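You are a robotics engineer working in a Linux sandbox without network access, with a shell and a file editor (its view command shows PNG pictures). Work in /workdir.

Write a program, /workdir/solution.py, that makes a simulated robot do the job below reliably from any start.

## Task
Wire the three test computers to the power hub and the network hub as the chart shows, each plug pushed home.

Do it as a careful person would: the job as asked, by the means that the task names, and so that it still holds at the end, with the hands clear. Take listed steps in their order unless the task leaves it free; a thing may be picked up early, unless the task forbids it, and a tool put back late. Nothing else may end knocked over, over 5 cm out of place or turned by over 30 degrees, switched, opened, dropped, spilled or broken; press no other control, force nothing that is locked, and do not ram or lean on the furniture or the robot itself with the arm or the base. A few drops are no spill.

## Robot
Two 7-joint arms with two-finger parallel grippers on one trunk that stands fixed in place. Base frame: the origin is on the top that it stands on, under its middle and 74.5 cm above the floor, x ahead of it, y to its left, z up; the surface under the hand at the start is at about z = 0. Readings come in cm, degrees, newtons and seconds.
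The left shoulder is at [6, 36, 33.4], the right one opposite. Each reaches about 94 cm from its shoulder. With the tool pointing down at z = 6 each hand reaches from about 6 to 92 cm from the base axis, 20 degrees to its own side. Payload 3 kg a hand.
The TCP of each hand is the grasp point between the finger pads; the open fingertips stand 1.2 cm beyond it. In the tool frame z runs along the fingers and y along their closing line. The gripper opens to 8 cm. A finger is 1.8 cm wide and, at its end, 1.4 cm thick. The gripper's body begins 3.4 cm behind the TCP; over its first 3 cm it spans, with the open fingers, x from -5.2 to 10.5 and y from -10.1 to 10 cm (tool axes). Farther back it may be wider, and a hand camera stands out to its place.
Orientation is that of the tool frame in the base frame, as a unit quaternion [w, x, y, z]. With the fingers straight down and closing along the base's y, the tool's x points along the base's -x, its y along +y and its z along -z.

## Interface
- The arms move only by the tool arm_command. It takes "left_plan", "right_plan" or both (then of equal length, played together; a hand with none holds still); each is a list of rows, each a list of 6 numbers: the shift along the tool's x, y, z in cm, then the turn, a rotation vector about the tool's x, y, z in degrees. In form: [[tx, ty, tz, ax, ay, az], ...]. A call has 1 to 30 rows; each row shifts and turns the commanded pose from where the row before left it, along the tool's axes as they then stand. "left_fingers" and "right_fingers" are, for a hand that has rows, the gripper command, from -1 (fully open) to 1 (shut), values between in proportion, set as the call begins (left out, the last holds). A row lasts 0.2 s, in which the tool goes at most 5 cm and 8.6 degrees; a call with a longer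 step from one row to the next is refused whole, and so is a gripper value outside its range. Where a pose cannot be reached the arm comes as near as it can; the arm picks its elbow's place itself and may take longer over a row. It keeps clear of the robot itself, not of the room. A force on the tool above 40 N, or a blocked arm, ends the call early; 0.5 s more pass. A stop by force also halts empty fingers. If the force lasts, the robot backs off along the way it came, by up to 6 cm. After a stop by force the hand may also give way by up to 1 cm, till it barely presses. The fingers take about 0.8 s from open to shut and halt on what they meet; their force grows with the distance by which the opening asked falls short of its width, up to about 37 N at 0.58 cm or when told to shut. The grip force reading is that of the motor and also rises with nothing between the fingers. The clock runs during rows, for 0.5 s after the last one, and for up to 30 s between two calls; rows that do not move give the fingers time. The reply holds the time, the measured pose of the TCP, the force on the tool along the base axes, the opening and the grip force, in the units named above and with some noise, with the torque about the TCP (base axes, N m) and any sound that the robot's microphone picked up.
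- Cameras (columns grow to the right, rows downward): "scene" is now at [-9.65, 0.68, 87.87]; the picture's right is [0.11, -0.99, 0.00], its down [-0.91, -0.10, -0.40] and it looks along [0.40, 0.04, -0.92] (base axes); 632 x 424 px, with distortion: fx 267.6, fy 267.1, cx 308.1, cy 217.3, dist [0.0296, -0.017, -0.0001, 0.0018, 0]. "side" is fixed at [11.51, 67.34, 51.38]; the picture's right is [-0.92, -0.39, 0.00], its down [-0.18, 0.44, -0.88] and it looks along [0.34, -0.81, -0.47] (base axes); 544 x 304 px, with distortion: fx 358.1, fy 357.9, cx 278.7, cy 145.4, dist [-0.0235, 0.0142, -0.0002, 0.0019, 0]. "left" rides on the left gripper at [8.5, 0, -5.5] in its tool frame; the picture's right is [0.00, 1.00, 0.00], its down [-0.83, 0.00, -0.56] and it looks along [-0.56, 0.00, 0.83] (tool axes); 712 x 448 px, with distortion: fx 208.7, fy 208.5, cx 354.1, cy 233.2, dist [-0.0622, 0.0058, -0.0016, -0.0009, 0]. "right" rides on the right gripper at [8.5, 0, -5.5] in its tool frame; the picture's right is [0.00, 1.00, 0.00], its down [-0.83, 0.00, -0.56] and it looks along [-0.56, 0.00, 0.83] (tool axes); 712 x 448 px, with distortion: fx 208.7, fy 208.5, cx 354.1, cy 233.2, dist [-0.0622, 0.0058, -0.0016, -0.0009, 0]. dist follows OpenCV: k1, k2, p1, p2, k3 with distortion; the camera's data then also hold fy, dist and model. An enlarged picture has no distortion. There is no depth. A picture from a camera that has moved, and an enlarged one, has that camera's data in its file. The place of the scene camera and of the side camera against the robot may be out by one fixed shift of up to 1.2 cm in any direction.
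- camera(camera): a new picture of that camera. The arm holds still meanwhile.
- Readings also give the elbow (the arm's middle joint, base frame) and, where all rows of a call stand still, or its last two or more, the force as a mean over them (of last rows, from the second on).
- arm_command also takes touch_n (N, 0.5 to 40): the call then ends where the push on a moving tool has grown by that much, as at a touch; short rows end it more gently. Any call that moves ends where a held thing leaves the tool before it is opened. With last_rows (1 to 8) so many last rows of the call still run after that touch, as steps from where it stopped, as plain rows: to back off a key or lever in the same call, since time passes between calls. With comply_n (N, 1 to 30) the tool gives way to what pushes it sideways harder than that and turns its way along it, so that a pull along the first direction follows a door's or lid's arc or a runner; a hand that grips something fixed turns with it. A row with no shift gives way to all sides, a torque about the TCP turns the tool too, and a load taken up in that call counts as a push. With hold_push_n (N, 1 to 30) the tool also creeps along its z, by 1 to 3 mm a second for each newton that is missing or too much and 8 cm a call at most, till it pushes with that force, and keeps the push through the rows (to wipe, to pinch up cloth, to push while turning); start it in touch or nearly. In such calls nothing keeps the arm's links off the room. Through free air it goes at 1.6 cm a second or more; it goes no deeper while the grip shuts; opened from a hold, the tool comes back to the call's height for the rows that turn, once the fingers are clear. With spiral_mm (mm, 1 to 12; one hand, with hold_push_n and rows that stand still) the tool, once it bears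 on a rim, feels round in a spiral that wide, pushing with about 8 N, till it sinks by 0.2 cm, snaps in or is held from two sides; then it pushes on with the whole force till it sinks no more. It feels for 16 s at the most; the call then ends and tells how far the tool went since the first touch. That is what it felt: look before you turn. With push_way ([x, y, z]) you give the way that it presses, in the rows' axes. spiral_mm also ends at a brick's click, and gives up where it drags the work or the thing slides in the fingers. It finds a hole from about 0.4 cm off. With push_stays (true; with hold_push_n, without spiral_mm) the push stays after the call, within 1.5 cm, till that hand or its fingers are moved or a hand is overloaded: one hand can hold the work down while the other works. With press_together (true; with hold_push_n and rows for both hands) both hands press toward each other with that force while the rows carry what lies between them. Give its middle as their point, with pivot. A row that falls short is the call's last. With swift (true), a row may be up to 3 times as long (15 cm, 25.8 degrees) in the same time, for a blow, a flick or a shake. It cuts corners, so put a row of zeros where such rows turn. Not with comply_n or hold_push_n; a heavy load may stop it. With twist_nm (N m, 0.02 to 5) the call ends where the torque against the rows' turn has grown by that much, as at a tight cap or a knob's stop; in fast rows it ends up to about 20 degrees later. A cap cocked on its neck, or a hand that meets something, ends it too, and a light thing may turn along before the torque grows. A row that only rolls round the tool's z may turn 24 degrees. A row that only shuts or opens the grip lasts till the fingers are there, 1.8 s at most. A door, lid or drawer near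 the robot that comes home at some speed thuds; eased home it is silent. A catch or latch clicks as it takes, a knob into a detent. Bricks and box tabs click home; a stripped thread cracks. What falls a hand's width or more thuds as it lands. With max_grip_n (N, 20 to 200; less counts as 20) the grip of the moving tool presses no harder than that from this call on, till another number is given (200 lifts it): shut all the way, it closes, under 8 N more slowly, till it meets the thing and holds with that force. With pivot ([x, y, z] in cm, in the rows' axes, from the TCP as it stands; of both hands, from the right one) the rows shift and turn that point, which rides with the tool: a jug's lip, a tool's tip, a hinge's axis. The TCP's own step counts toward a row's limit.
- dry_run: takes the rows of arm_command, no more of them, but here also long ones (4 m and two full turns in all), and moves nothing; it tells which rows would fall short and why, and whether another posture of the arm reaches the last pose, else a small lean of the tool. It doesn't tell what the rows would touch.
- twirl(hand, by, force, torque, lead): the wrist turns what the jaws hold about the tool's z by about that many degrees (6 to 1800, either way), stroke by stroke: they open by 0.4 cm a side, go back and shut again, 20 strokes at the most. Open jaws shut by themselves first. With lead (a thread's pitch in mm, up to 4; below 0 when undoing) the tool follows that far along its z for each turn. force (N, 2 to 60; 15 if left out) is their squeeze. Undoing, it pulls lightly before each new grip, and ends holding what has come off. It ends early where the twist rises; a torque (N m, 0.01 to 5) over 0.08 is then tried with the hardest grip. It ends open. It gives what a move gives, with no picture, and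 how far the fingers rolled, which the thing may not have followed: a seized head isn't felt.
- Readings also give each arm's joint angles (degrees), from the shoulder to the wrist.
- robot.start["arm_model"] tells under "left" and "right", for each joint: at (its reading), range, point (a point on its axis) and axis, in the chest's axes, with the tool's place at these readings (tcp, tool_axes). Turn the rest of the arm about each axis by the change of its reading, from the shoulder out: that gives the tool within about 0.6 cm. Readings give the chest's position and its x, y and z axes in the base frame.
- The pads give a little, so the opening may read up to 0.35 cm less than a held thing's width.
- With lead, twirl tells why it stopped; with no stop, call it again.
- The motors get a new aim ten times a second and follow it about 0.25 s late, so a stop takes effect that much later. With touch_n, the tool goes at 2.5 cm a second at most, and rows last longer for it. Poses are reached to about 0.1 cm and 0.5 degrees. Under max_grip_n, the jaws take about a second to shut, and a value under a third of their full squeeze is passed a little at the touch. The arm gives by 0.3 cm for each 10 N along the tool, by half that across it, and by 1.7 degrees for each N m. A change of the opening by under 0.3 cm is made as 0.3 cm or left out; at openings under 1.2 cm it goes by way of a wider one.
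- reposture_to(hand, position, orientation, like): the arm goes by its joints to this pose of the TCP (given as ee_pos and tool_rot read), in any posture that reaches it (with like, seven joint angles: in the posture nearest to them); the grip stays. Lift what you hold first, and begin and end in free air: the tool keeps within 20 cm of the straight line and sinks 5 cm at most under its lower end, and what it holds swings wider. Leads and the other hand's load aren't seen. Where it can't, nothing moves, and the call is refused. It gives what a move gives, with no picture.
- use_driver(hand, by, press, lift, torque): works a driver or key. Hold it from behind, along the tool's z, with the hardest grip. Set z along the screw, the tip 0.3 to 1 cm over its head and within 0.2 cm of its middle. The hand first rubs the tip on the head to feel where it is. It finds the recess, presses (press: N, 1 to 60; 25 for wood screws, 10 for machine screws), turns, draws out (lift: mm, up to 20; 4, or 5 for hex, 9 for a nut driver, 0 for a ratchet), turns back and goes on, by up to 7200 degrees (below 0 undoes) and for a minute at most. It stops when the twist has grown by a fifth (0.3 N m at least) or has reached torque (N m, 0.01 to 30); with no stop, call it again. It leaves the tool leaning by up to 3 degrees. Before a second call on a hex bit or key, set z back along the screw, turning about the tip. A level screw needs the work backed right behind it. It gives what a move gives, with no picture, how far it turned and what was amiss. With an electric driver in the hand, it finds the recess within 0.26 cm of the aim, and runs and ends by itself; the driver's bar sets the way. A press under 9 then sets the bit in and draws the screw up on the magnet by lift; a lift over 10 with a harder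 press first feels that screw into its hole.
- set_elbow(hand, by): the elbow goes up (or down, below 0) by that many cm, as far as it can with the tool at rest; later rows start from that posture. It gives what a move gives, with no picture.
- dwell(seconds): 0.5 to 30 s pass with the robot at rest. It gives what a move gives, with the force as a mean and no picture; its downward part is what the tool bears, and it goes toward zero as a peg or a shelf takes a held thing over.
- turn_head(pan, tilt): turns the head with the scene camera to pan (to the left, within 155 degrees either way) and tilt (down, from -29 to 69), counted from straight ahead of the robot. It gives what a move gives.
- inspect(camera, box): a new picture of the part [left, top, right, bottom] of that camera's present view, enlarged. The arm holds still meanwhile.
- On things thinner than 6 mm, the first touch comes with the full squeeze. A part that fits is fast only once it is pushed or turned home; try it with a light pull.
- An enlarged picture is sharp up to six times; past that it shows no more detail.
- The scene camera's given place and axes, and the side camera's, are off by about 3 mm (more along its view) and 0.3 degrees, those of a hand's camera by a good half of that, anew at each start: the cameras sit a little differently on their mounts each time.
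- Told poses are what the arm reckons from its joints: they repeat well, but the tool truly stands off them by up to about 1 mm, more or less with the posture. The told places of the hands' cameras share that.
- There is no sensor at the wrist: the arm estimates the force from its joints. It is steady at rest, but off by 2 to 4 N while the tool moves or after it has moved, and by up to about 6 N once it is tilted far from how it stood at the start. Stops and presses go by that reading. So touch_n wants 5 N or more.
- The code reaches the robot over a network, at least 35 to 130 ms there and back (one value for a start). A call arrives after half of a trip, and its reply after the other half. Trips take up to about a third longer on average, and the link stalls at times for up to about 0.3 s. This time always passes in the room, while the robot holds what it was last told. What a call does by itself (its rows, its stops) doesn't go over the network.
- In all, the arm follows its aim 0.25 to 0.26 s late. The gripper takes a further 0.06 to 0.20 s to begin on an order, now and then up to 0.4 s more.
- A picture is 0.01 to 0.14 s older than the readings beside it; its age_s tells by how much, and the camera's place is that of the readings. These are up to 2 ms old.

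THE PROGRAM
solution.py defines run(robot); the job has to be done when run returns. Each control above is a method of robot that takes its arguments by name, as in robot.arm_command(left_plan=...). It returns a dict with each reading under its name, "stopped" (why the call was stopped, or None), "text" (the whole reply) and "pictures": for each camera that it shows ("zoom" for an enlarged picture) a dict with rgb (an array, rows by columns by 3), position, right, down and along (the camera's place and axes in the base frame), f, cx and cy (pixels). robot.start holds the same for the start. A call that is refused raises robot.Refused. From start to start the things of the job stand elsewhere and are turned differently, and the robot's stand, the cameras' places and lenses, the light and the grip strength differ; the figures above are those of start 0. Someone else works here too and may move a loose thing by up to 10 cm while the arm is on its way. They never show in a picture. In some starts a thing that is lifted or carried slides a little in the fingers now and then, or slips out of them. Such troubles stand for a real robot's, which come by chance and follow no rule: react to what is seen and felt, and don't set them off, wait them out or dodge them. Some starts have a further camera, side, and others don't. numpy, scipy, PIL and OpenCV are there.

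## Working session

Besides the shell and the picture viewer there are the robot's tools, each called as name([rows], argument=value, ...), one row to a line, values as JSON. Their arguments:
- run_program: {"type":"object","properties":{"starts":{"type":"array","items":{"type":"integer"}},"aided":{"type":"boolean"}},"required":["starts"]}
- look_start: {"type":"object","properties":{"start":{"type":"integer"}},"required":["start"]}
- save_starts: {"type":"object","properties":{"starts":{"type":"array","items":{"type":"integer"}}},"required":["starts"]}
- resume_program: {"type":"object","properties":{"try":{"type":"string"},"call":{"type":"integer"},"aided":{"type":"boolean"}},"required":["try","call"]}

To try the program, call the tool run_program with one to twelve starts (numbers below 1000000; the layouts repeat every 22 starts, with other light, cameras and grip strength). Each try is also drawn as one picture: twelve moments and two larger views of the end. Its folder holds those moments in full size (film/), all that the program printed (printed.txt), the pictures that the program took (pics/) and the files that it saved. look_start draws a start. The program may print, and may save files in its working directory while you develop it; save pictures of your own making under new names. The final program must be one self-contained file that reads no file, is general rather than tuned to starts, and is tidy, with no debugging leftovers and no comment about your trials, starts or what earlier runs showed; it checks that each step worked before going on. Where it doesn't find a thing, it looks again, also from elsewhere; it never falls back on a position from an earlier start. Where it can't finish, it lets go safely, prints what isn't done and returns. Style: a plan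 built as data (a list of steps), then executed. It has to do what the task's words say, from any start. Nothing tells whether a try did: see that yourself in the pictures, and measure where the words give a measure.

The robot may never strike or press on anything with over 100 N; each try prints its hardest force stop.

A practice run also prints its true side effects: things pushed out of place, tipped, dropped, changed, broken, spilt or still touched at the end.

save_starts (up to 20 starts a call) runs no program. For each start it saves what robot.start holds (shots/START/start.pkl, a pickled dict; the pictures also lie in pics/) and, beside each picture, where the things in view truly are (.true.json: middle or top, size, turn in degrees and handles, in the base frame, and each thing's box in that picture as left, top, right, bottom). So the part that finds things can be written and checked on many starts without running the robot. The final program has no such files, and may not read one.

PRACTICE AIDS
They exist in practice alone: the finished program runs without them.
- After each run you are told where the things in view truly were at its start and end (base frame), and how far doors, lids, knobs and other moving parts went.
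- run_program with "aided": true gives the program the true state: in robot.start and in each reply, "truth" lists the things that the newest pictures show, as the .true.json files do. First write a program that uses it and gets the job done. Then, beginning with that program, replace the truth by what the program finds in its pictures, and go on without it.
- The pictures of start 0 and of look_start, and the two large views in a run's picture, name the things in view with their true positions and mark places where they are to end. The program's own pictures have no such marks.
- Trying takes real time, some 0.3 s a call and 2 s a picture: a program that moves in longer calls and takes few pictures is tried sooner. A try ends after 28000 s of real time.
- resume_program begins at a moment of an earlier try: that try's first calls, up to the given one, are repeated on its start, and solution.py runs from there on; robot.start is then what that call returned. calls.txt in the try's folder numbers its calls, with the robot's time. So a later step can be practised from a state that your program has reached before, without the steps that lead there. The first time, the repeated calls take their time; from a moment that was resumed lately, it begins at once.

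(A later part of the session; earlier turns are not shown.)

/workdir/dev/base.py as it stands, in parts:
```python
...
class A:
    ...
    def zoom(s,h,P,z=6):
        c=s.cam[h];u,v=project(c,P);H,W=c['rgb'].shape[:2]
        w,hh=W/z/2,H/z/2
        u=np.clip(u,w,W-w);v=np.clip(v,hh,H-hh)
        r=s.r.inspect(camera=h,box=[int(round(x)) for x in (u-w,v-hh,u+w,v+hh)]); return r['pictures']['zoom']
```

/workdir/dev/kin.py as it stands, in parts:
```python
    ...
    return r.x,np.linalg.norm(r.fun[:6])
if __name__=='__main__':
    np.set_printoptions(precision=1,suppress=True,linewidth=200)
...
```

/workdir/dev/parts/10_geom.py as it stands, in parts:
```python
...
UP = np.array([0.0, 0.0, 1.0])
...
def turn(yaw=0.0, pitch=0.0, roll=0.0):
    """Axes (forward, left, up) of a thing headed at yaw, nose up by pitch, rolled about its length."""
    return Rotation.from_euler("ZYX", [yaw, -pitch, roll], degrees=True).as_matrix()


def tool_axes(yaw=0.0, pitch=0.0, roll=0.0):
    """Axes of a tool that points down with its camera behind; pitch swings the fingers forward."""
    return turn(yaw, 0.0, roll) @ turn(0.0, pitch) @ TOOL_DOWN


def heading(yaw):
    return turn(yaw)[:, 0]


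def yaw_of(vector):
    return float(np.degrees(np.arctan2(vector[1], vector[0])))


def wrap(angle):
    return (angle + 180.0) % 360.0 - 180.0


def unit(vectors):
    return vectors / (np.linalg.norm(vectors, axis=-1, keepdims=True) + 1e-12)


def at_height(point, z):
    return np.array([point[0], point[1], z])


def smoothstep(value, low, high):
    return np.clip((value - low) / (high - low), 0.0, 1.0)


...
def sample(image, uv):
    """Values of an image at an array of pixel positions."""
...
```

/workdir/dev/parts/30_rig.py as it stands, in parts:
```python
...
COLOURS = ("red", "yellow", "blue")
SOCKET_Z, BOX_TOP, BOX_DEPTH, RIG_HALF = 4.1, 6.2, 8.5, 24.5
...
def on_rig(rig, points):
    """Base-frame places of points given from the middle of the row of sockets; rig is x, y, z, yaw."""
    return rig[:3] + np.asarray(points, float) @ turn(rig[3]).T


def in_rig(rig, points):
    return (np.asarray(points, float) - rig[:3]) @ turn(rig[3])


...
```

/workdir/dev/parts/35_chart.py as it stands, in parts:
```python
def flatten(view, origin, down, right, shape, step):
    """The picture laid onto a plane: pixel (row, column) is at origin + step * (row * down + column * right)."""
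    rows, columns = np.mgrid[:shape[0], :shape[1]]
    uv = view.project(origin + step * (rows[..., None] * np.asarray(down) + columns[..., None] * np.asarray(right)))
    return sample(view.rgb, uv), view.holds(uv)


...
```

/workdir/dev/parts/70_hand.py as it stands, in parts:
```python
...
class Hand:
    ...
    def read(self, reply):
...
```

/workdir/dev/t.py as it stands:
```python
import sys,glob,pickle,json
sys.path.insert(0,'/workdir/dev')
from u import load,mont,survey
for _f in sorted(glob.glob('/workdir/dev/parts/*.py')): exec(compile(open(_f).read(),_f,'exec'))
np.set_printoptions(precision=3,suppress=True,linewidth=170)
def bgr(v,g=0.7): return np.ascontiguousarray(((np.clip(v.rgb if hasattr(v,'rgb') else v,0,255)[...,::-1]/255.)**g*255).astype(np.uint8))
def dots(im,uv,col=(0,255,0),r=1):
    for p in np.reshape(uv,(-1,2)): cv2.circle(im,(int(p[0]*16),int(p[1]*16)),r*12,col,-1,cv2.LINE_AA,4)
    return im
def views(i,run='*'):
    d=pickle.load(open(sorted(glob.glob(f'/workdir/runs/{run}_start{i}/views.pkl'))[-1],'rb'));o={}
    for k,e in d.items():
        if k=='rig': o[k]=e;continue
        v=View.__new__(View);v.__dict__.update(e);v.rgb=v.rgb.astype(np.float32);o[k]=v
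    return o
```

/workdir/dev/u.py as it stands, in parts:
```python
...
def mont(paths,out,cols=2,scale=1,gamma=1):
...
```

View /workdir/tmp/a.png

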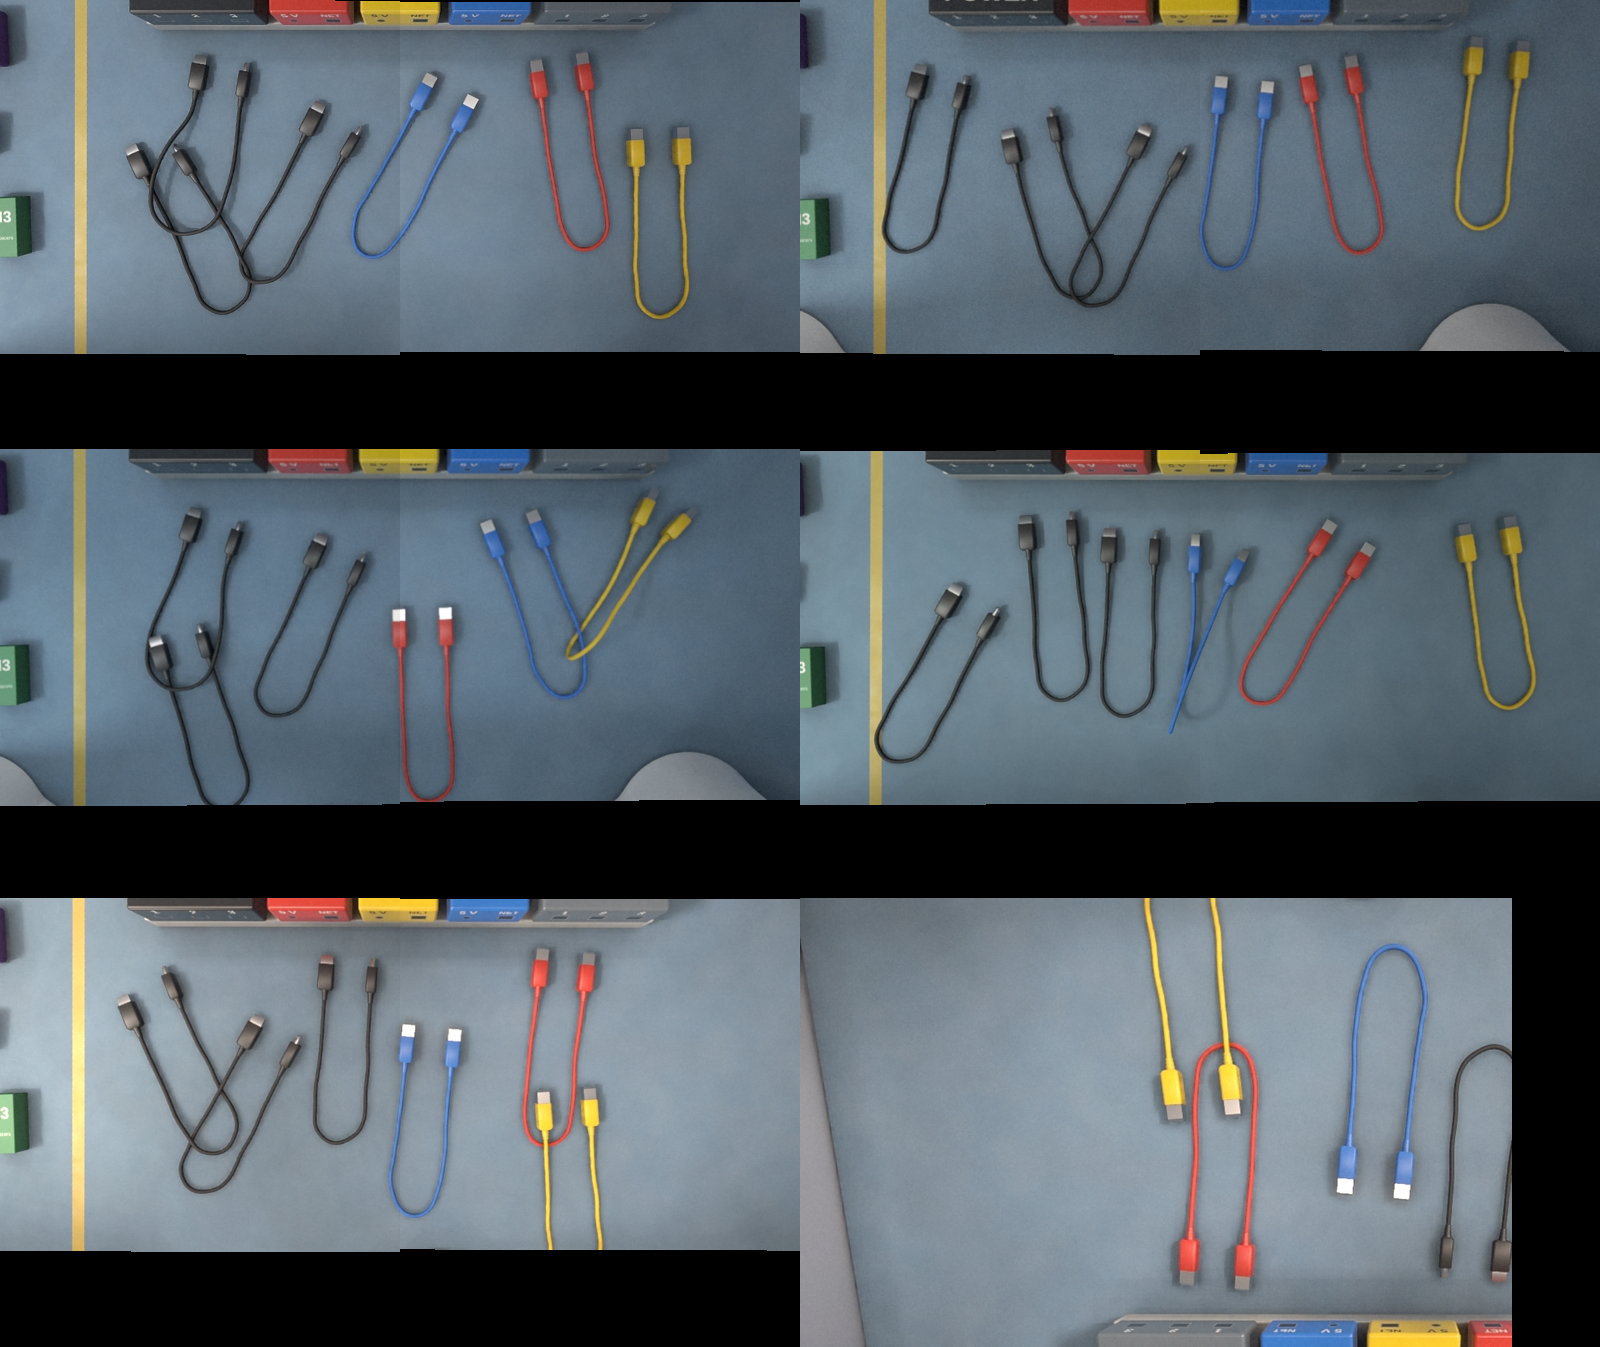

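```bash
cd /workdir && cat > dev/parts/40_leads.py <<'EOF'


# ------------------------------------------------------------------ the leads on the bench

Shape = namedtuple("Shape", "width height tip")
SHAPES = {"flat": Shape(1.55, 0.9, 0.9), "round": Shape(1.08, 1.08, 0.92), "patch": Shape(1.4, 1.2, 1.3)}
BODY, RELIEF, CABLE, CABLE_LENGTH = 2.6, 1.0, 0.39, 29.0
TAIL = BODY / 2 + RELIEF


def against_bench(rgb, bench):
    """How much of each pixel is taken by a lead of each colour, from 0 to 1; shadows count for little."""
    red, green, blue = np.moveaxis(rgb / bench - 1, -1, 0)
    warm = smoothstep(red - blue, 0.45, 0.9) * smoothstep(red + 0.3 * (red - blue), 0.15, 0.45)
    golden = smoothstep((green - blue) / np.maximum(red - blue, 0.1), 0.3, 0.5)
    maps = {"red": warm * (1 - golden), "yellow": warm * golden, "blue": smoothstep(blue - red, 0.2, 0.5)}
    maps["black"] = smoothstep(1.6 * red - 2.6 * blue, 0.35, 0.8) * (1 - warm) * smoothstep(-blue, 0.05, 0.2)
    return {colour: share.astype(np.float32) for colour, share in maps.items()}


class Bench:
    """The bench from above, as maps of where each colour of lead lies; from pictures taken at one place."""

    HEIGHT = 0.5

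    def __init__(self, views, rig, middle, half, step=0.1):
        self.eye, self.rig, self.step = views[0].eye, rig, step
        self.axes = turn(rig[3])
        self.corner = at_height(middle, self.HEIGHT) + self.axes @ [half[0], half[1], 0.0]
        shape = tuple(int(2 * side / step) for side in half)
        self.rgb, self.seen = np.zeros((*shape, 3), np.float32), np.zeros(shape, bool)
        local = in_rig(rig, self.places(*np.mgrid[:shape[0], :shape[1]]))
        open_bench = (local[..., 0] < -1.0) | (np.abs(local[..., 1]) > RIG_HALF + 4)
        for view in views:
            rgb, seen = flatten(view, self.corner, -self.axes[:, 0], -self.axes[:, 1], shape, step)
            seen &= open_bench
            fresh = seen & ~self.seen
            self.rgb[fresh] = (rgb / self.bare_colour(rgb, seen))[fresh]
            self.seen |= seen
        self.rgb[~self.seen] = 1.0
        self.maps = against_bench(cv2.GaussianBlur(self.rgb, (0, 0), 0.6), 1.0)
        self.anything = np.clip(sum(self.maps.values()), 0, 1)

    def bare_colour(self, rgb, seen):
        """The colour that the bare bench would have at each pixel."""
        tint = np.log(rgb[..., 2] + 4) - np.log(rgb[..., 0] + 4)
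        bare = seen & (np.abs(tint - np.median(tint[seen])) < 0.12)
        colour = np.median(rgb[bare], 0)
        for width, darkest in ((5.0, 0.5), (2.0, 0.8)):
            weight = (bare & (rgb[..., 1] > darkest * colour[..., 1])).astype(np.float32)
            sums = np.dstack([rgb * weight[..., None] + 1e-3 * colour, weight + 1e-3]).astype(np.float32)
            for _ in range(2):
                sums = cv2.blur(sums, (int(2.4 * width / self.step),) * 2)
            colour = sums[..., :3] / sums[..., 3:]
        return colour

    def places(self, rows, columns):
        return self.corner - self.step * (rows[..., None] * self.axes[:, 0] + columns[..., None] * self.axes[:, 1])

    def pixels(self, xy):
        return ((self.corner[:2] - xy) @ self.axes[:2, :2] / self.step)[..., ::-1]

    def at(self, image, xy):
        return sample(image, self.pixels(xy))

    def apparent(self, point):
        """Where on the map a point above the bench shows."""
        return (self.eye + (point - self.eye) * (self.eye[2] - self.HEIGHT) / (self.eye[2] - point[2]))[:2]

    def likely(self, colour):
        """The map of a colour, half filled in where another lead or the picture's edge may hide it."""
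        others = np.clip(self.anything - self.maps[colour], 0, 1)
        hidden = np.maximum(cv2.dilate(others, np.ones((3, 3))), ~self.seen)
        return np.maximum(self.maps[colour], 0.5 * hidden).astype(np.float32)


class Plug:
    """A plug as it lies: the middle of its body, its heading, and its cable from the relief on."""

    def __init__(self, colour, xy, yaw, score=1.0, width=0.0, socket=None):
        self.colour, self.xy, self.yaw, self.score, self.width, self.socket = colour, xy, yaw, score, width, socket
        self.kind = socket.kind if socket else "patch" if colour != "black" else "flat" if width > 1.33 else "round"
        self.cable = np.zeros((0, 2))
        self.partner = None

    @property
    def tail(self):
        return self.xy - TAIL * heading(self.yaw)[:2]


def patch_of(xs, ys):
    return np.array([(x, y) for x in xs for y in ys], float)


def spun(points, yaws):
    """Points given along and across a heading, turned to each of several headings."""
    cos, sin = np.cos(np.radians(yaws))[..., None], np.sin(np.radians(yaws))[..., None]
    return np.stack([cos * points[:, 0] - sin * points[:, 1], sin * points[:, 0] + cos * points[:, 1]], -1)


def plug_match(bench, colour, xy, yaws):
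    """How well a plug fits at each place and heading: a body and a cable, with bare bench round them."""
    own, likely = bench.maps[colour], bench.likely(colour)
    body = patch_of(np.linspace(-1.15, 1.15, 7), np.linspace(-0.4, 0.4, 3))
    zones = [(likely, body, 1.0), (own, body, 0.3),
             (likely, patch_of(np.linspace(-3.3, -1.5, 6), [0.0]), 0.45),
             (own, patch_of([-1.75, -2.1, -2.5], [-0.75, -0.55, 0.55, 0.75]), -0.45),
             (own, patch_of(np.linspace(-1.0, 1.0, 4), [-1.25, -0.95, 0.95, 1.25]), -0.35),
             (own, patch_of([2.7, 3.1, 3.5], np.linspace(-0.6, 0.6, 5)), -0.6),
             (own, patch_of([1.6, 2.0], [-0.5, 0.5]), -0.1)]
    return sum(weight * bench.at(image, xy[:, None, None] + spun(zone, yaws)).mean(-1)
               for image, zone, weight in zones) - 0.75


def plug_width(bench, colour, xy, yaw):
    """The width of a plug's body, less what its sides add in a slanting view."""
    grid = patch_of(np.linspace(-0.9, 0.9, 7), np.arange(-1.3, 1.31, 0.05))
    filled = np.percentile(bench.at(bench.likely(colour), xy + spun(grid, np.array(yaw))).reshape(7, -1), 30, axis=0)
    runs, _ = ndimage.label(filled > 0.55)
    slant = abs((xy - bench.eye[:2]) @ heading(yaw + 90)[:2]) / bench.eye[2]
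    return 0.05 * (runs == max(runs[len(runs) // 2], 1)).sum() - 0.75 * slant


def find_plugs(bench, colour, most):
    """Likely plugs of a colour, best first."""
    thick = cv2.blur(bench.maps[colour], (int(0.8 / bench.step),) * 2)
    stride = int(round(0.2 / bench.step))
    rows, columns = np.nonzero(thick[::stride, ::stride] > 0.68)
    if not len(rows):
        return []
    keep = np.argsort(-thick[rows * stride, columns * stride], kind="stable")[:6000]
    xy, yaws = bench.places(rows[keep] * stride, columns[keep] * stride)[:, :2], np.arange(-180.0, 180.0, 7.5)
    match = plug_match(bench, colour, xy, yaws)
    plugs = []
    while len(plugs) < most and match.max() > 0.3:
        spot, way = np.unravel_index(np.argmax(match), match.shape)
        near, turns = xy[spot] + patch_of(*[np.linspace(-0.3, 0.3, 9)] * 2), yaws[way] + np.linspace(-9, 9, 9)
        fine = plug_match(bench, colour, near, turns)
        weight = np.exp((fine - fine.max()) / 0.015)
        place, yaw = weight.sum(1) @ near / weight.sum(), float(wrap(weight.sum(0) @ turns / weight.sum()))
        plugs.append(Plug(colour, place, yaw, float(fine.max()), plug_width(bench, colour, place, yaw)))
        along, across = ((xy - place) @ turn(yaw)[:2, :2]).T
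        match[(np.abs(along) < 2.2) & (np.abs(across) < 0.8)] = -1
    return plugs


def follow_cable(bench, ridge, plug, length, goals=()):
    """Follows the cable from a plug, keeping many smooth courses alive.

    Returns the likeliest course, and for each of the goals that one arrives at, (cost, course).
    """
    stride, bends = 0.5, np.arange(-24.0, 24.1, 3.0)
    starts = patch_of(np.linspace(-0.2, 0.2, 5), np.arange(-12.0, 12.1, 3.0))
    courses = (plug.tail + starts[:, :1] * heading(plug.yaw + 90)[:2])[:, None]
    way, bend, cost = plug.yaw + 180 + starts[:, 1], np.zeros(len(starts)), 0.002 * starts[:, 1] ** 2
    arrivals = {}
    for step in range(1, int(length / stride) + 1):
        ways = way[:, None] + bends
        ends = courses[:, -1:] + spun(np.array([[stride, 0.0]]), ways)[..., 0, :]
        costs = (cost[:, None] + 1 - bench.at(ridge, ends)
                 + 0.1 * (bends / 15) ** 2 + 0.06 * ((bends - bend[:, None]) / 6) ** 2).ravel()
        ways, ends = ways.ravel(), ends.reshape(-1, 2)
        order = np.argsort(costs)
        cells = (np.column_stack([ends / 0.12, wrap(ways) / 5]).round() @ [1e7, 1e3, 1.0])[order]
        order = order[np.sort(np.unique(cells, return_index=True)[1])]
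        blocks = (ends[order] // 1.5) @ [1e3, 1.0]
        grouped = np.argsort(blocks, kind="stable")
        rank = np.arange(len(order)) - np.searchsorted(blocks[grouped], blocks[grouped])
        order = order[np.sort(grouped[rank < 50])][:600]
        courses = np.concatenate([courses[order // len(bends)], ends[order, None]], 1)
        way, bend, cost = ways[order], bends[order % len(bends)], costs[order]
        for goal in goals if step * stride > CABLE_LENGTH - 7 else ():
            total = (cost / step * CABLE_LENGTH / stride + ((step * stride - CABLE_LENGTH) / 1.5) ** 2
                     + ((courses[:, -1] - goal.tail) ** 2).sum(1) / 0.5 ** 2 + (wrap(way - goal.yaw) / 20) ** 2)
            if total.min() < arrivals.get(goal, (np.inf,))[0]:
                arrivals[goal] = (float(total.min()), courses[np.argmin(total)])
    return courses[0], arrivals


def ridge_of(bench, colour):
    return np.clip(1.15 * cv2.GaussianBlur(bench.likely(colour), (0, 0), 0.12 / bench.step), 0, 1)
EOF
cat > dev/v1.py <<'EOF'
import sys,time;sys.path.insert(0,'dev')
from t import *
def show(b,plugs=(),paths=()):
    im=np.zeros((*b.seen.shape,3),np.float32)+40*b.seen[...,None]
    for c,col in (('black',(200,200,200)),('red',(0,0,215)),('yellow',(0,200,200)),('blue',(215,80,0))): im+=b.maps[c][...,None]*np.array(col)
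    im=np.clip(im,0,255).astype(np.uint8)
    for p in paths: cv2.polylines(im,[(b.pixels(p)*16).astype(np.int32)],False,tuple(int(x) for x in np.random.randint(0,160,3)),1,cv2.LINE_AA,4)
    for p in plugs:
        a,c=b.pixels(p.xy),b.pixels(p.xy+2.4*heading(p.yaw)[:2])
        cv2.arrowedLine(im,tuple(a.astype(int)),tuple(c.astype(int)),(0,255,0),1,cv2.LINE_AA)
        cv2.putText(im,'%.2f/%.1f'%(p.score,p.width),tuple((c+[-25,-4]).astype(int)),0,0.35,(255,0,255),1)
    return im
if __name__=='__main__':
    ims=[]
    for i in (1,3,5,9,12):
        o=views(i);rig=o['rig'];t=time.time()
        b=Bench([o['over19'],o['over-19']],rig,on_rig(rig,[-16,0,0]),(19,40));t1=time.time()
        P=[p for c in ('black',)+COLOURS for p in find_plugs(b,c,10 if c=='black' else 4)];t2=time.time()
        B=[p for p in P if p.colour=='black'];r=ridge_of(b,'black');paths=[]
        for p in B[:6]:
            _,arr=follow_cable(b,r,p,35,[q for q in B if q is not p])
            best=sorted(arr.items(),key=lambda e:e[1][0])[:2];paths.append(best[0][1][1])
            print(i,B.index(p),p.xy,[(B.index(g),round(c,1),len(pp)/2) for g,(c,pp) in best])
        print(round(t1-t,1),round(t2-t1,1),round(time.time()-t2,1))
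        ims.append(show(b,P,paths))
    mont(ims,'tmp/a.png',2)
EOF
python dev/v1.py
```

```text
1 0 [33.863 -6.904] [(1, 4.5, 31.0), (4, 4.8, 27.5)]
1 1 [36.129 -3.002] [(0, 4.3, 31.0), (3, 7.6, 29.5)]
1 2 [39.986  3.657] [(3, 5.4, 32.0), (1, 10.5, 27.0)]
1 3 [40.651  8.05 ] [(2, 5.7, 32.0), (8, 9.6, 30.5)]
1 4 [32.357  9.636] [(5, 4.0, 31.0), (0, 5.0, 27.5)]
1 5 [31.794 13.715] [(4, 3.9, 31.0), (1, 16.5, 34.5)]
0.1 0.3 0.7
3 0 [33.696 16.797] [(4, 4.3, 31.0), (6, 34.1, 25.0)]
3 1 [28.762 -0.732] [(3, 6.7, 30.5), (5, 9.2, 31.5)]
3 2 [30.477  7.464] [(3, 6.2, 31.5), (1, 9.5, 31.5)]
3 3 [28.29  11.739] [(2, 6.3, 31.5), (5, 7.3, 31.0)]
3 4 [34.74  21.217] [(0, 4.5, 31.5), (8, 42.6, 25.5)]
3 5 [26.794 -4.662] [(3, 6.9, 31.0), (1, 9.3, 31.5)]
0.1 0.4 0.6
5 0 [32.825  1.613] [(1, 11.6, 31.0), (2, 12.8, 30.5)]
5 1 [31.05  -2.585] [(0, 11.9, 31.0), (2, 23.5, 34.0)]
5 2 [34.085  9.653] [(3, 5.9, 31.0), (6, 36.2, 27.0)]
5 3 [35.487 13.962] [(2, 5.7, 31.5), (4, 37.0, 23.0)]
5 4 [23.866 12.437] [(6, 8.4, 31.0), (3, 40.6, 23.0)]
5 5 [22.46  17.814] [(6, 16.0, 32.5), (4, 33.5, 30.0)]
0.1 0.3 0.6
9 0 [38.157 -7.474] [(1, 7.1, 31.5), (2, 16.4, 33.5)]
9 1 [38.266 -2.894] [(0, 6.8, 31.5), (4, 7.9, 30.5)]
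9 2 [40.018  0.678] [(4, 5.1, 31.5), (0, 16.3, 33.5)]
9 3 [30.63   9.182] [(5, 4.5, 31.0), (8, 37.0, 26.5)]
9 4 [39.639  5.269] [(2, 5.2, 31.5), (1, 7.9, 30.5)]
9 5 [32.8   13.212] [(3, 4.2, 31.0), (7, 78.7, 24.0)]
0.1 0.3 0.6
12 0 [39.625 -9.304] [(4, 5.1, 31.5), (2, 5.3, 30.0)]
12 1 [ 40.528 -24.599] [(5, 8.4, 31.5), (8, 57.9, 33.0)]
12 2 [ 34.653 -16.905] [(3, 6.4, 31.0), (0, 6.7, 29.5)]
12 3 [ 32.749 -20.98 ] [(2, 6.6, 31.0), (4, 12.0, 32.5)]
12 4 [36.712 -5.263] [(0, 4.9, 31.5), (2, 8.4, 26.5)]
12 5 [ 40.306 -29.184] [(1, 8.5, 31.5), (3, 43.0, 25.0)]
0.1 0.3 0.6
```

View /workdir/tmp/a.png

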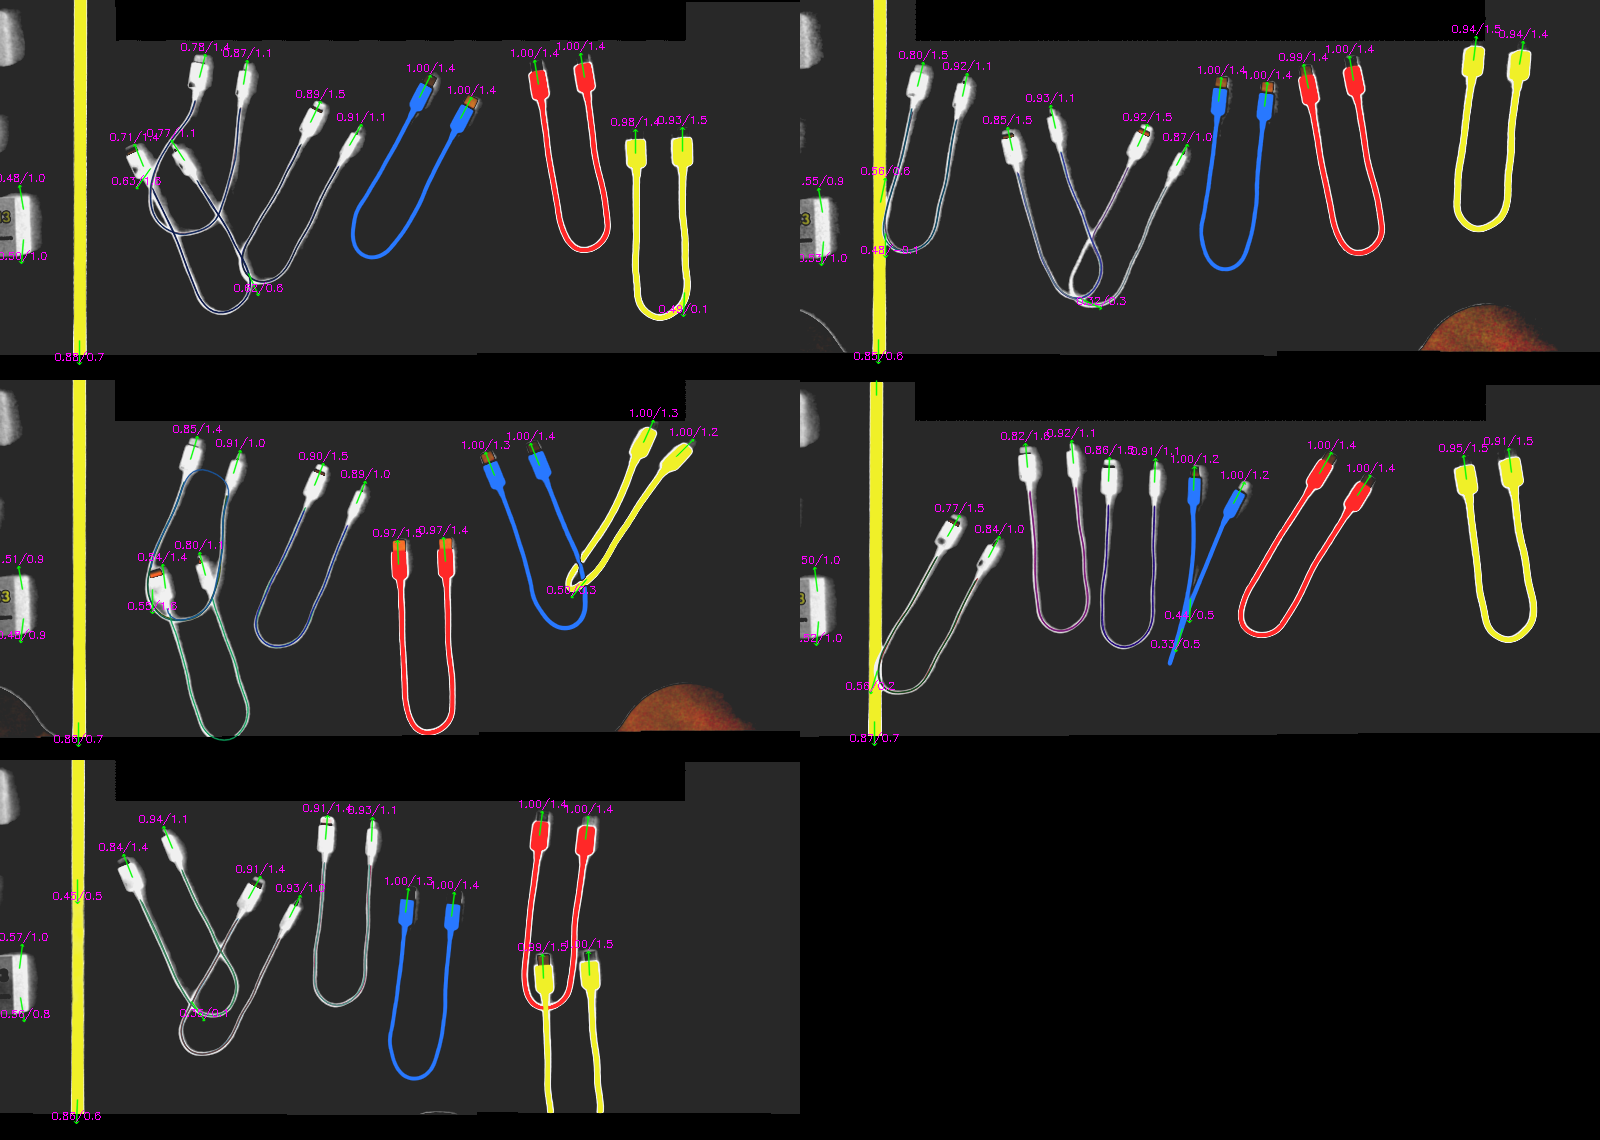

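```bash
cd /workdir && python -c "
import sys,time;sys.path.insert(0,'dev')
from t import *
import os
f=sorted(glob.glob('runs/010_start0/pics/*zoom.png'));print(len(f))
g=sorted(glob.glob('runs/008_start2/pics/*zoom.png'))
sel=[f[3],f[17],f[-3]]+[g[3],g[6+3],g[-11]]
ims=[cv2.imread(p)[::-1,::-1][:,126:586] for p in sel]
mont(ims,'tmp/a.png',3,1,0.7)
"
```

```text
47
```

View /workdir/tmp/a.png

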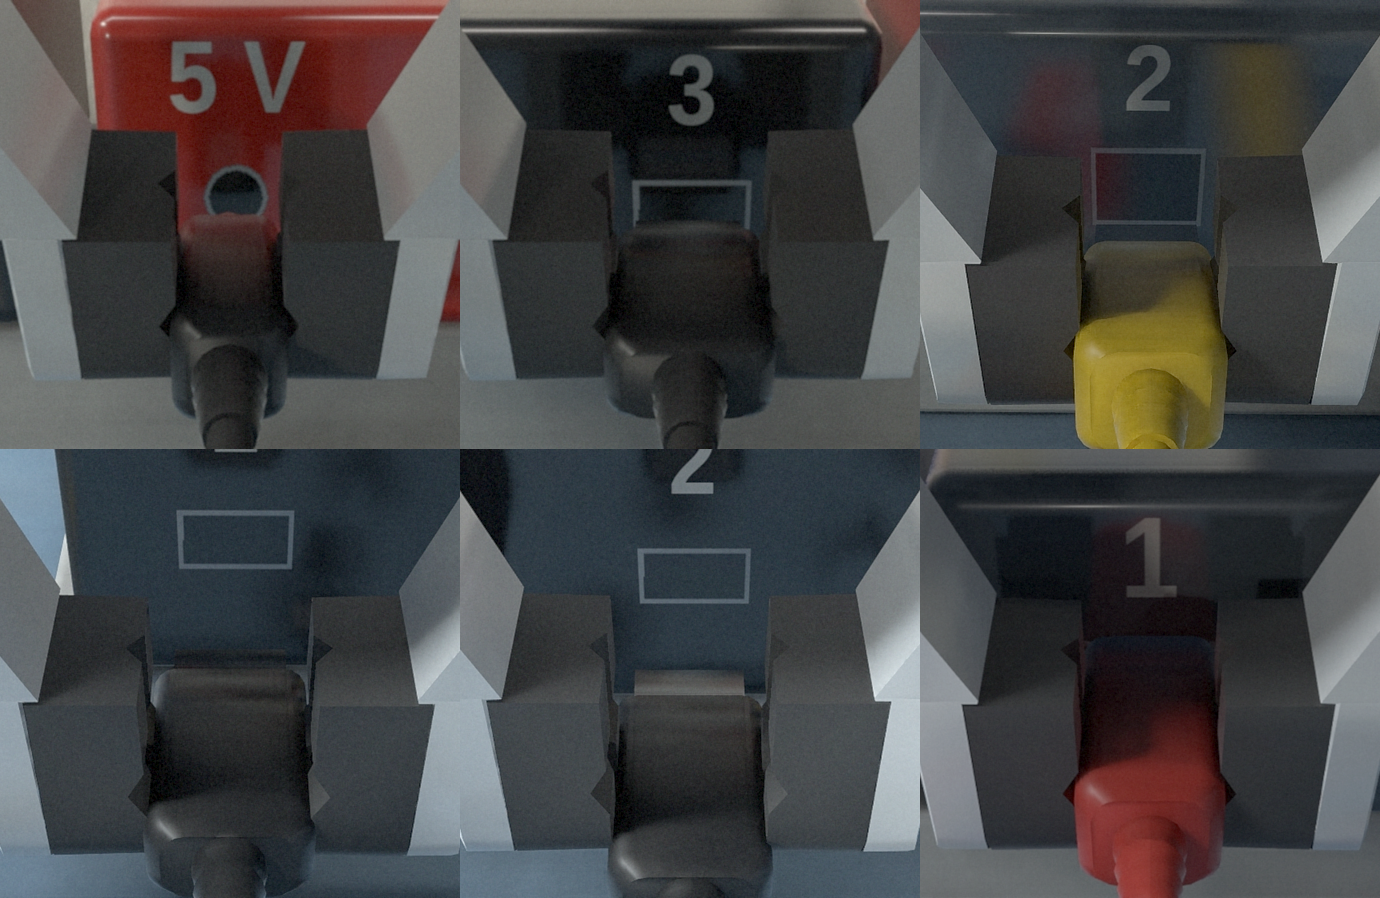

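```bash
cd /workdir && cat > /tmp/s.py <<'EOF'
import sys;sys.path.insert(0,'dev')
from v1 import *
ims=[]
for i in (1,3,5,9,12):
    o=views(i);rig=o['rig']
    b=Bench([o['over19'],o['over-19']],rig,on_rig(rig,[-16,0,0]),(19,40))
    s=''
    for c in ('black',)+COLOURS:
        P=[p for p in find_plugs(b,c,6) if p.score>0.76 and p.width>0.9]
        body=np.concatenate([b.at(b.rgb,p.xy+spun(patch_of(np.linspace(-1,1,9),[-.3,0,.3]),np.array(p.yaw))) for p in P])-1
        cab=np.concatenate([b.at(b.rgb,follow_cable(b,ridge_of(b,c),p,10)[0]) for p in P])-1
        s+=' %s body %s cab %s'%(c[:3],np.round(np.median(body,0),2),np.round(np.median(cab,0),2))
        if c=='black':
            s+=' hi %s'%np.round(body[np.argsort(body[:,2])[-len(body)//15]],2)
            sh=np.concatenate([b.at(b.rgb,p.xy+spun(patch_of(np.linspace(-1,1,9),np.array([-1,1])*(p.width/2+0.45)),np.array(p.yaw))) for p in P])-1
            s+=' sh %s'%np.round(np.mean(sh[np.argsort(sh[:,1])[:len(sh)//4]],0),2)
    print(i,s.replace('  ',' '))
    ims.append(cv2.resize(bgr(b.rgb[60:260,90:390]*128,1),None,fx=1.7,fy=1.7,interpolation=cv2.INTER_CUBIC))
mont(ims,'tmp/a.png',3)
EOF
python /tmp/s.py
```

```text
1  bla body [-0.38 -0.51 -0.58] cab [-0.64 -0.7 -0.73] hi [ 0.03 -0.16 -0.29] sh [-0.49 -0.49 -0.49] red body [ 1.19 -0.45 -0.58] cab [ 1.06 -0.4 -0.54] yel body [ 1.53 0.67 -0.65] cab [ 1.51 0.69 -0.56] blu body [-0.27 -0.02 0.45] cab [-0.36 -0.1  0.34]
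3  bla body [-0.37 -0.5 -0.57] cab [-0.66 -0.71 -0.74] hi [-0.04 -0.24 -0.34] sh [-0.43 -0.43 -0.44] red body [ 1.25 -0.43 -0.58] cab [ 0.95 -0.46 -0.57] yel body [ 1.57 0.66 -0.69] cab [ 1.42 0.62 -0.56] blu body [-0.26 -0.02 0.46] cab [-0.36 -0.09 0.35]
5  bla body [-0.34 -0.47 -0.54] cab [-0.63 -0.68 -0.71] hi [-0.03 -0.21 -0.32] sh [-0.47 -0.47 -0.49] red body [ 1.24 -0.3 -0.45] cab [ 0.94 -0.47 -0.57] yel body [ 1.63 0.72 -0.63] cab [ 1.43 0.62 -0.57] blu body [-0.34 -0.07 0.44] cab [-0.37 -0.11 0.33]
9  bla body [-0.32 -0.45 -0.53] cab [-0.69 -0.73 -0.76] hi [ 0.03 -0.16 -0.28] sh [-0.46 -0.46 -0.46] red body [ 1.19 -0.42 -0.56] cab [ 0.99 -0.45 -0.56] yel body [ 1.63 0.72 -0.68] cab [ 1.46 0.65 -0.56] blu body [-0.26 0.  0.51] cab [-0.41 -0.12 0.34]
12  bla body [-0.3 -0.43 -0.52] cab [-0.57 -0.64 -0.68] hi [ 0.02 -0.18 -0.3 ] sh [-0.37 -0.38 -0.38] red body [ 1.14 -0.43 -0.57] cab [ 0.94 -0.4 -0.53] yel body [ 1.11 0.67 -0.6 ] cab [ 1.07 0.59 -0.55] blu body [-0.2  0.02 0.48] cab [-0.34 -0.08 0.34]
```

View /workdir/tmp/a.png

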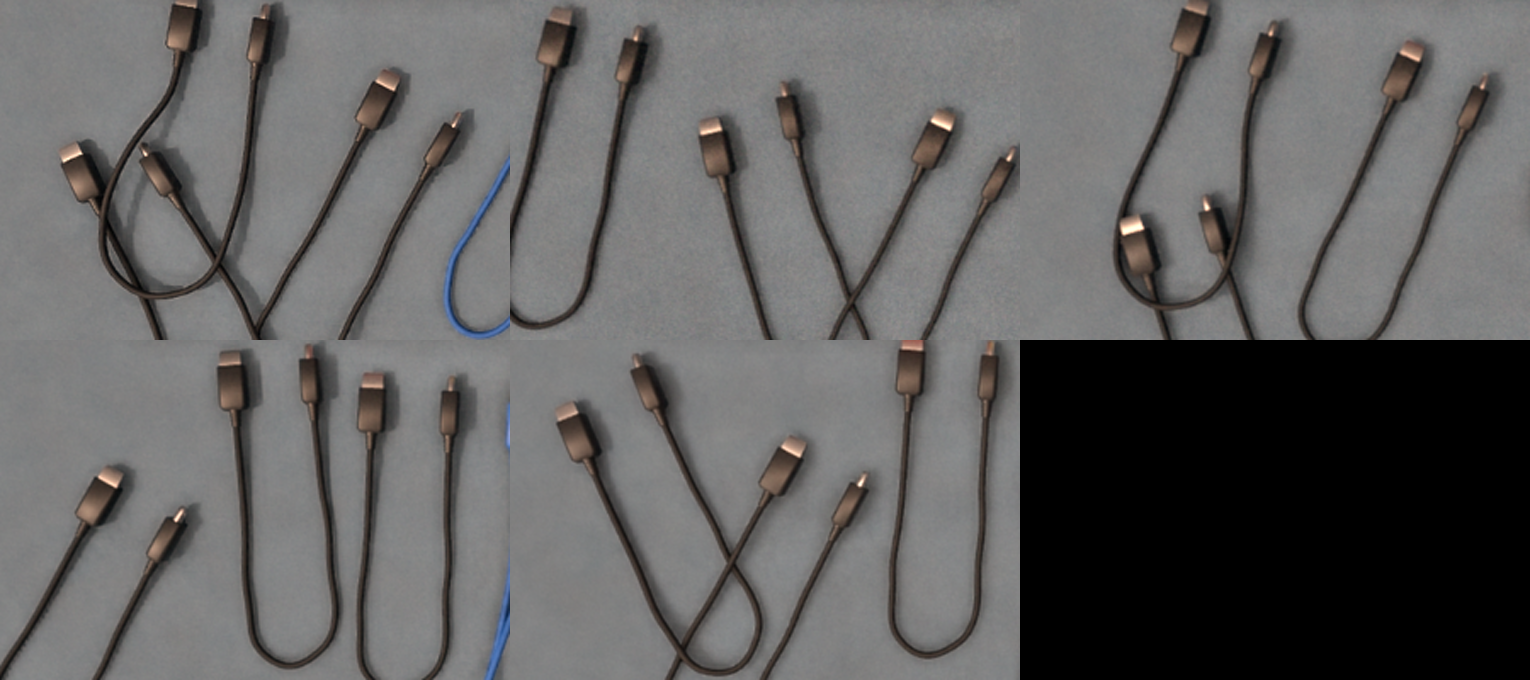

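```bash
cd /workdir && python - <<'EOF'
p='dev/parts/40_leads.py';s=open(p).read()
s=s.replace("2.6, 1.0, 0.39, 29.0","2.6, 1.0, 0.39, 32.0")
a=s.index("def against_bench");b=s.index("class Bench")
s=s[:a]+'''def grown(image, pixels):
    size = 2 * int(round(pixels)) + 1
    return cv2.dilate(image, cv2.getStructuringElement(cv2.MORPH_ELLIPSE, (size, size)))


def lead_maps(shade, fringe):
    """How much of each pixel is a lead of each colour, from its colour as a share of the bare bench's.

    A shadow keeps the bench's tint, while black plastic lacks its blue.
    """
    red, green, blue = np.moveaxis(shade, -1, 0)
    warmth = (red - blue) / np.clip(shade.mean(-1), 0.6, 1.0)
    warm = smoothstep(warmth, 0.55, 1.2) * smoothstep(blue, 1.2, 1.0)
    golden = smoothstep((green - blue) / np.maximum(red - blue, 0.1), 0.3, 0.5)
    dark = smoothstep(3 * (red - blue) + 1 - blue, 0.45, 0.85) * smoothstep(blue, 0.95, 0.8)
    return {"red": warm * (1 - golden), "yellow": warm * golden, "blue": smoothstep(-warmth, 0.2, 0.5),
            "black": dark * (1 - grown(warm, fringe))}


'''+s[b:]
s=s.replace("""        self.maps = against_bench(cv2.GaussianBlur(self.rgb, (0, 0), 0.6), 1.0)
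        self.anything = np.clip(sum(self.maps.values()), 0, 1)
""","""        self.maps = lead_maps(cv2.GaussianBlur(self.rgb, (0, 0), 0.06 / step), 0.2 / step)
        self.likely = {colour: np.maximum(share, 0.5 * np.maximum(grown(self.others(colour), 0.2 / step), ~self.seen))
                       for colour, share in self.maps.items()}

    def others(self, colour):
        return np.clip(sum(share for name, share in self.maps.items() if name != colour), 0, 1)
""")
a=s.index("    def likely(self, colour)");b=s.index("class Plug")
s=s[:a].rstrip()+"\n\n\n"+s[b:]
s=s.replace("bench.likely(colour)","bench.likely[colour]")
s=s.replace('''    """The bench from above, as maps of where each colour of lead lies; from pictures taken at one place."""''','''    """The bench from above, from pictures taken at one place.

    maps tells where each colour of lead lies; likely is half filled in where a lead may be hidden.
    """''')
s=s.replace('''    own, likely = bench.maps[colour], bench.likely[colour]
''','''    own, likely = bench.maps[colour], bench.likely[colour]
    round_it = np.maximum(own, np.float32(0.4) * ~bench.seen)
''')
s=s.replace("(own, patch_of([2.7","(round_it, patch_of([2.7")
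s+='''

def seated_plug(bench, socket, colour):
    """The plug in a socket, as it shows on a map."""
    tail = bench.apparent(on_rig(bench.rig, [-BODY - RELIEF, socket.y, 0.0]))
    return Plug(colour, tail + TAIL * heading(bench.rig[3])[:2], bench.rig[3], socket=socket)


def pair_worth(a, b, cost):
    """How strongly two plugs belong to one lead: by their looks, the cable between them and its folded shape."""
    worth = sum(20 * (min(plug.score, 0.9) - 0.45) - 12 * max(0.8 - plug.width, 0) * (not plug.socket)
                for plug in (a, b)) - 0.5 * min(cost, 22)
    if a.colour == "black":
        worth -= 5 * (a.kind == b.kind)
        if not (a.socket or b.socket):
            worth -= 0.4 * np.clip(np.linalg.norm(a.xy - b.xy) - 5.5, 0, 5)
    return worth


def find_leads(bench, colour, count, anchors, taken):
    """Up to count leads of a colour that have a loose end, each as a pair of plugs.

    anchors are the sockets that hold one end of such a lead, taken are all sockets that hold a plug.
    """
    seated = [seated_plug(bench, socket, colour) for socket in taken]
    plugs = [plug for plug in find_plugs(bench, colour, 2 * count + 4)
             if plug.score > 0.45 and all(np.linalg.norm(plug.xy - other.xy) > 1.5 for other in seated)]
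    plugs += [plug for plug in seated if plug.socket in anchors]
    ridge, links = ridge_of(bench, colour), {}
    for plug in plugs:
        plug.cable, arrivals = follow_cable(bench, ridge, plug, CABLE_LENGTH + 3, [p for p in plugs if p is not plug])
        for other, (cost, course) in arrivals.items():
            if cost < links.get((plug, other), (np.inf,))[0]:
                links[plug, other], links[other, plug] = (cost, course), (cost, course[::-1])
    pairs = {(a, b): pair_worth(a, b, links.get((a, b), (np.inf,))[0])
             for a, b in itertools.combinations(plugs, 2) if not a.socket}
    pairs = {pair: worth for pair, worth in pairs.items() if worth > 0}
    choices = [leads for size in range(count + 1) for leads in itertools.combinations(pairs, size)
               if len({plug for pair in leads for plug in pair}) == 2 * size
               and sum(not b.socket for _, b in leads) <= count - len(anchors)]
    leads = max(choices, key=lambda leads: sum(pairs[pair] for pair in leads))
    for a, b in leads:
        a.partner, b.partner = b, a
        if links.get((a, b), (np.inf,))[0] < 22:
            a.cable, b.cable = links[a, b][1], links[b, a][1]
    return list(leads)
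'''
open(p,'w').write(s)
EOF
cat > dev/parts/50_grasp.py <<'EOF'


# ------------------------------------------------------------------ where the hand fits

Grasp = namedtuple("Grasp", "place yaw pitch opening behind reversed clutter cost")
CLEAR_OF_BENCH, FINGER, TRAVEL_Z = 0.12, 1.45, 7.6


def block(xs, ys, zs):
    return np.array(list(itertools.product(xs, ys, zs)), float)


HAND_UNDERSIDE = np.concatenate([block([-2.15, 0.0, 2.15], np.linspace(-10.3, 10.3, 21), [-3.4]),
                                 block([-2.15, 2.15], np.linspace(-10.3, 10.3, 11), [-5.5]),
                                 block([-5.4, -4.1, -2.9], [-1.9, 0.0, 1.9], [-4.4, -6.0]),
                                 block([7.5, 9.6], [-1.7, 0.0, 1.7], [-5.1]), block([11.0], [-1.7, 1.7], [-7.0])])
FINGER_OUTLINE = np.concatenate([block([-0.9, 0.9], [0.0, FINGER], [1.2, -0.5]), block([-1.05, 1.05], [2.7], [-2.1])])


def grasp_height(pitch):
    return CLEAR_OF_BENCH + 1.2 * np.cos(np.radians(pitch)) + 0.87 * abs(np.sin(np.radians(pitch)))


class Room:
    """What the hand has to keep clear of, and what the arm reaches without folding up or stretching out."""

    def __init__(self, rig, shoulder, seated):
        self.rig, self.shoulder, self.seated = rig, shoulder, [socket.y for socket in seated]

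    def top(self, points):
        """The height that the hand has to keep above at each point."""
        x, y, _ = np.moveaxis(in_rig(self.rig, points), -1, 0)
        top = np.where(np.abs(y) > 44, np.inf, np.where(np.abs(y) > 35, 3.6, 0.0))
        top = np.maximum(top, 2.4 * ((x > -1.0) & (np.abs(y) < RIG_HALF + 3)))
        for seat in self.seated:
            top = np.maximum(top, 5.0 * ((x > -BODY - RELIEF - 0.4) & (np.abs(y - seat) < 1.1)))
        return np.maximum(top, (BOX_TOP + 0.25) * ((x > -0.35) & (np.abs(y) < RIG_HALF + 0.4)))

    def clears(self, place, axes, opening):
        fingers = FINGER_OUTLINE + [0, opening / 2, 0]
        points = place + np.concatenate([HAND_UNDERSIDE, fingers, fingers * [1, -1, 1]]) @ axes.T
        wrist = in_rig(self.rig, place - 21 * axes[:, 2])
        return bool((points[:, 2] > self.top(points)).all() and points[:len(HAND_UNDERSIDE), 2].min() > 1.2
                    and abs(wrist[1]) < 39)

    def reaches(self, place, yaw, pitch):
        along = tool_axes(yaw, pitch)[:, 2]
        flange = place - 20.7 * along - self.shoulder
        outward = unit(np.cross(np.cross(UP, flange), along) * np.sign(-along[2]) * -1)
        stretch = np.linalg.norm(flange - 8.8 * outward)
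        return 22.5 < stretch < 69 and -108 < yaw_of(flange) - yaw + 90 < 198 if False else \
            22.5 < stretch < 69 and -198 < yaw_of(flange) - yaw < 108
EOF
python - <<'EOF'
import sys;sys.path.insert(0,'/workdir/dev')
print(open('/workdir/dev/kin.py').read())
EOF
```

```text
import pickle,numpy as np,sys
sys.path.insert(0,'/workdir/dev')
from base import *
from scipy.optimize import least_squares
s=pickle.load(open('/workdir/shots/0/start.pkl','rb'))
def fk(h,q):
    m=s['arm_model'][h];R=np.eye(3);t=np.array([0,0,33.38]);pts=[]
    for a,p,qi,q0 in zip(m['axis'],m['point'],q,m['at']):
        a=np.array(a)/np.linalg.norm(a);p=np.array(p);pts.append(R@p+t)
        r=Rot.from_rotvec(a*np.radians(qi-q0)).as_matrix()
        t=t+R@(p-r@p);R=R@r
    return R@np.array(m['tcp'])+t,R@np.array(m['tool_axes']).T,np.array(pts)
def ik(h,p,R,q0,q3=None):
    lo,hi=np.array(s['arm_model'][h]['range']).T
    def res(q):
        a,b,_=fk(h,q)
        return np.r_[a-p,Rot.from_matrix(b@R.T).as_rotvec()*30,0.002*(q-q0)]
    r=least_squares(res,np.clip(q0,lo+1,hi-1),bounds=(lo,hi))
    return r.x,np.linalg.norm(r.fun[:6])
if __name__=='__main__':
    np.set_printoptions(precision=1,suppress=True,linewidth=200)
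    print(fk('right',[15.4, 13.6, 10.9, 157.5, -16.3, 9.4, 41.9]))
    q0=np.array([0,10,0,160,0,10,0.])
    for pitch in (0,-10,-20,-30):
      for z in (1.4,5,10,20):
        out=[]
        for r in np.arange(34,10,-1.):
            q,e=ik('right',np.array([6+r,-36,z]),tool(0,pitch),q0)
            if e>0.1:break
            out=(r,q)
        print(pitch,z,out)
```

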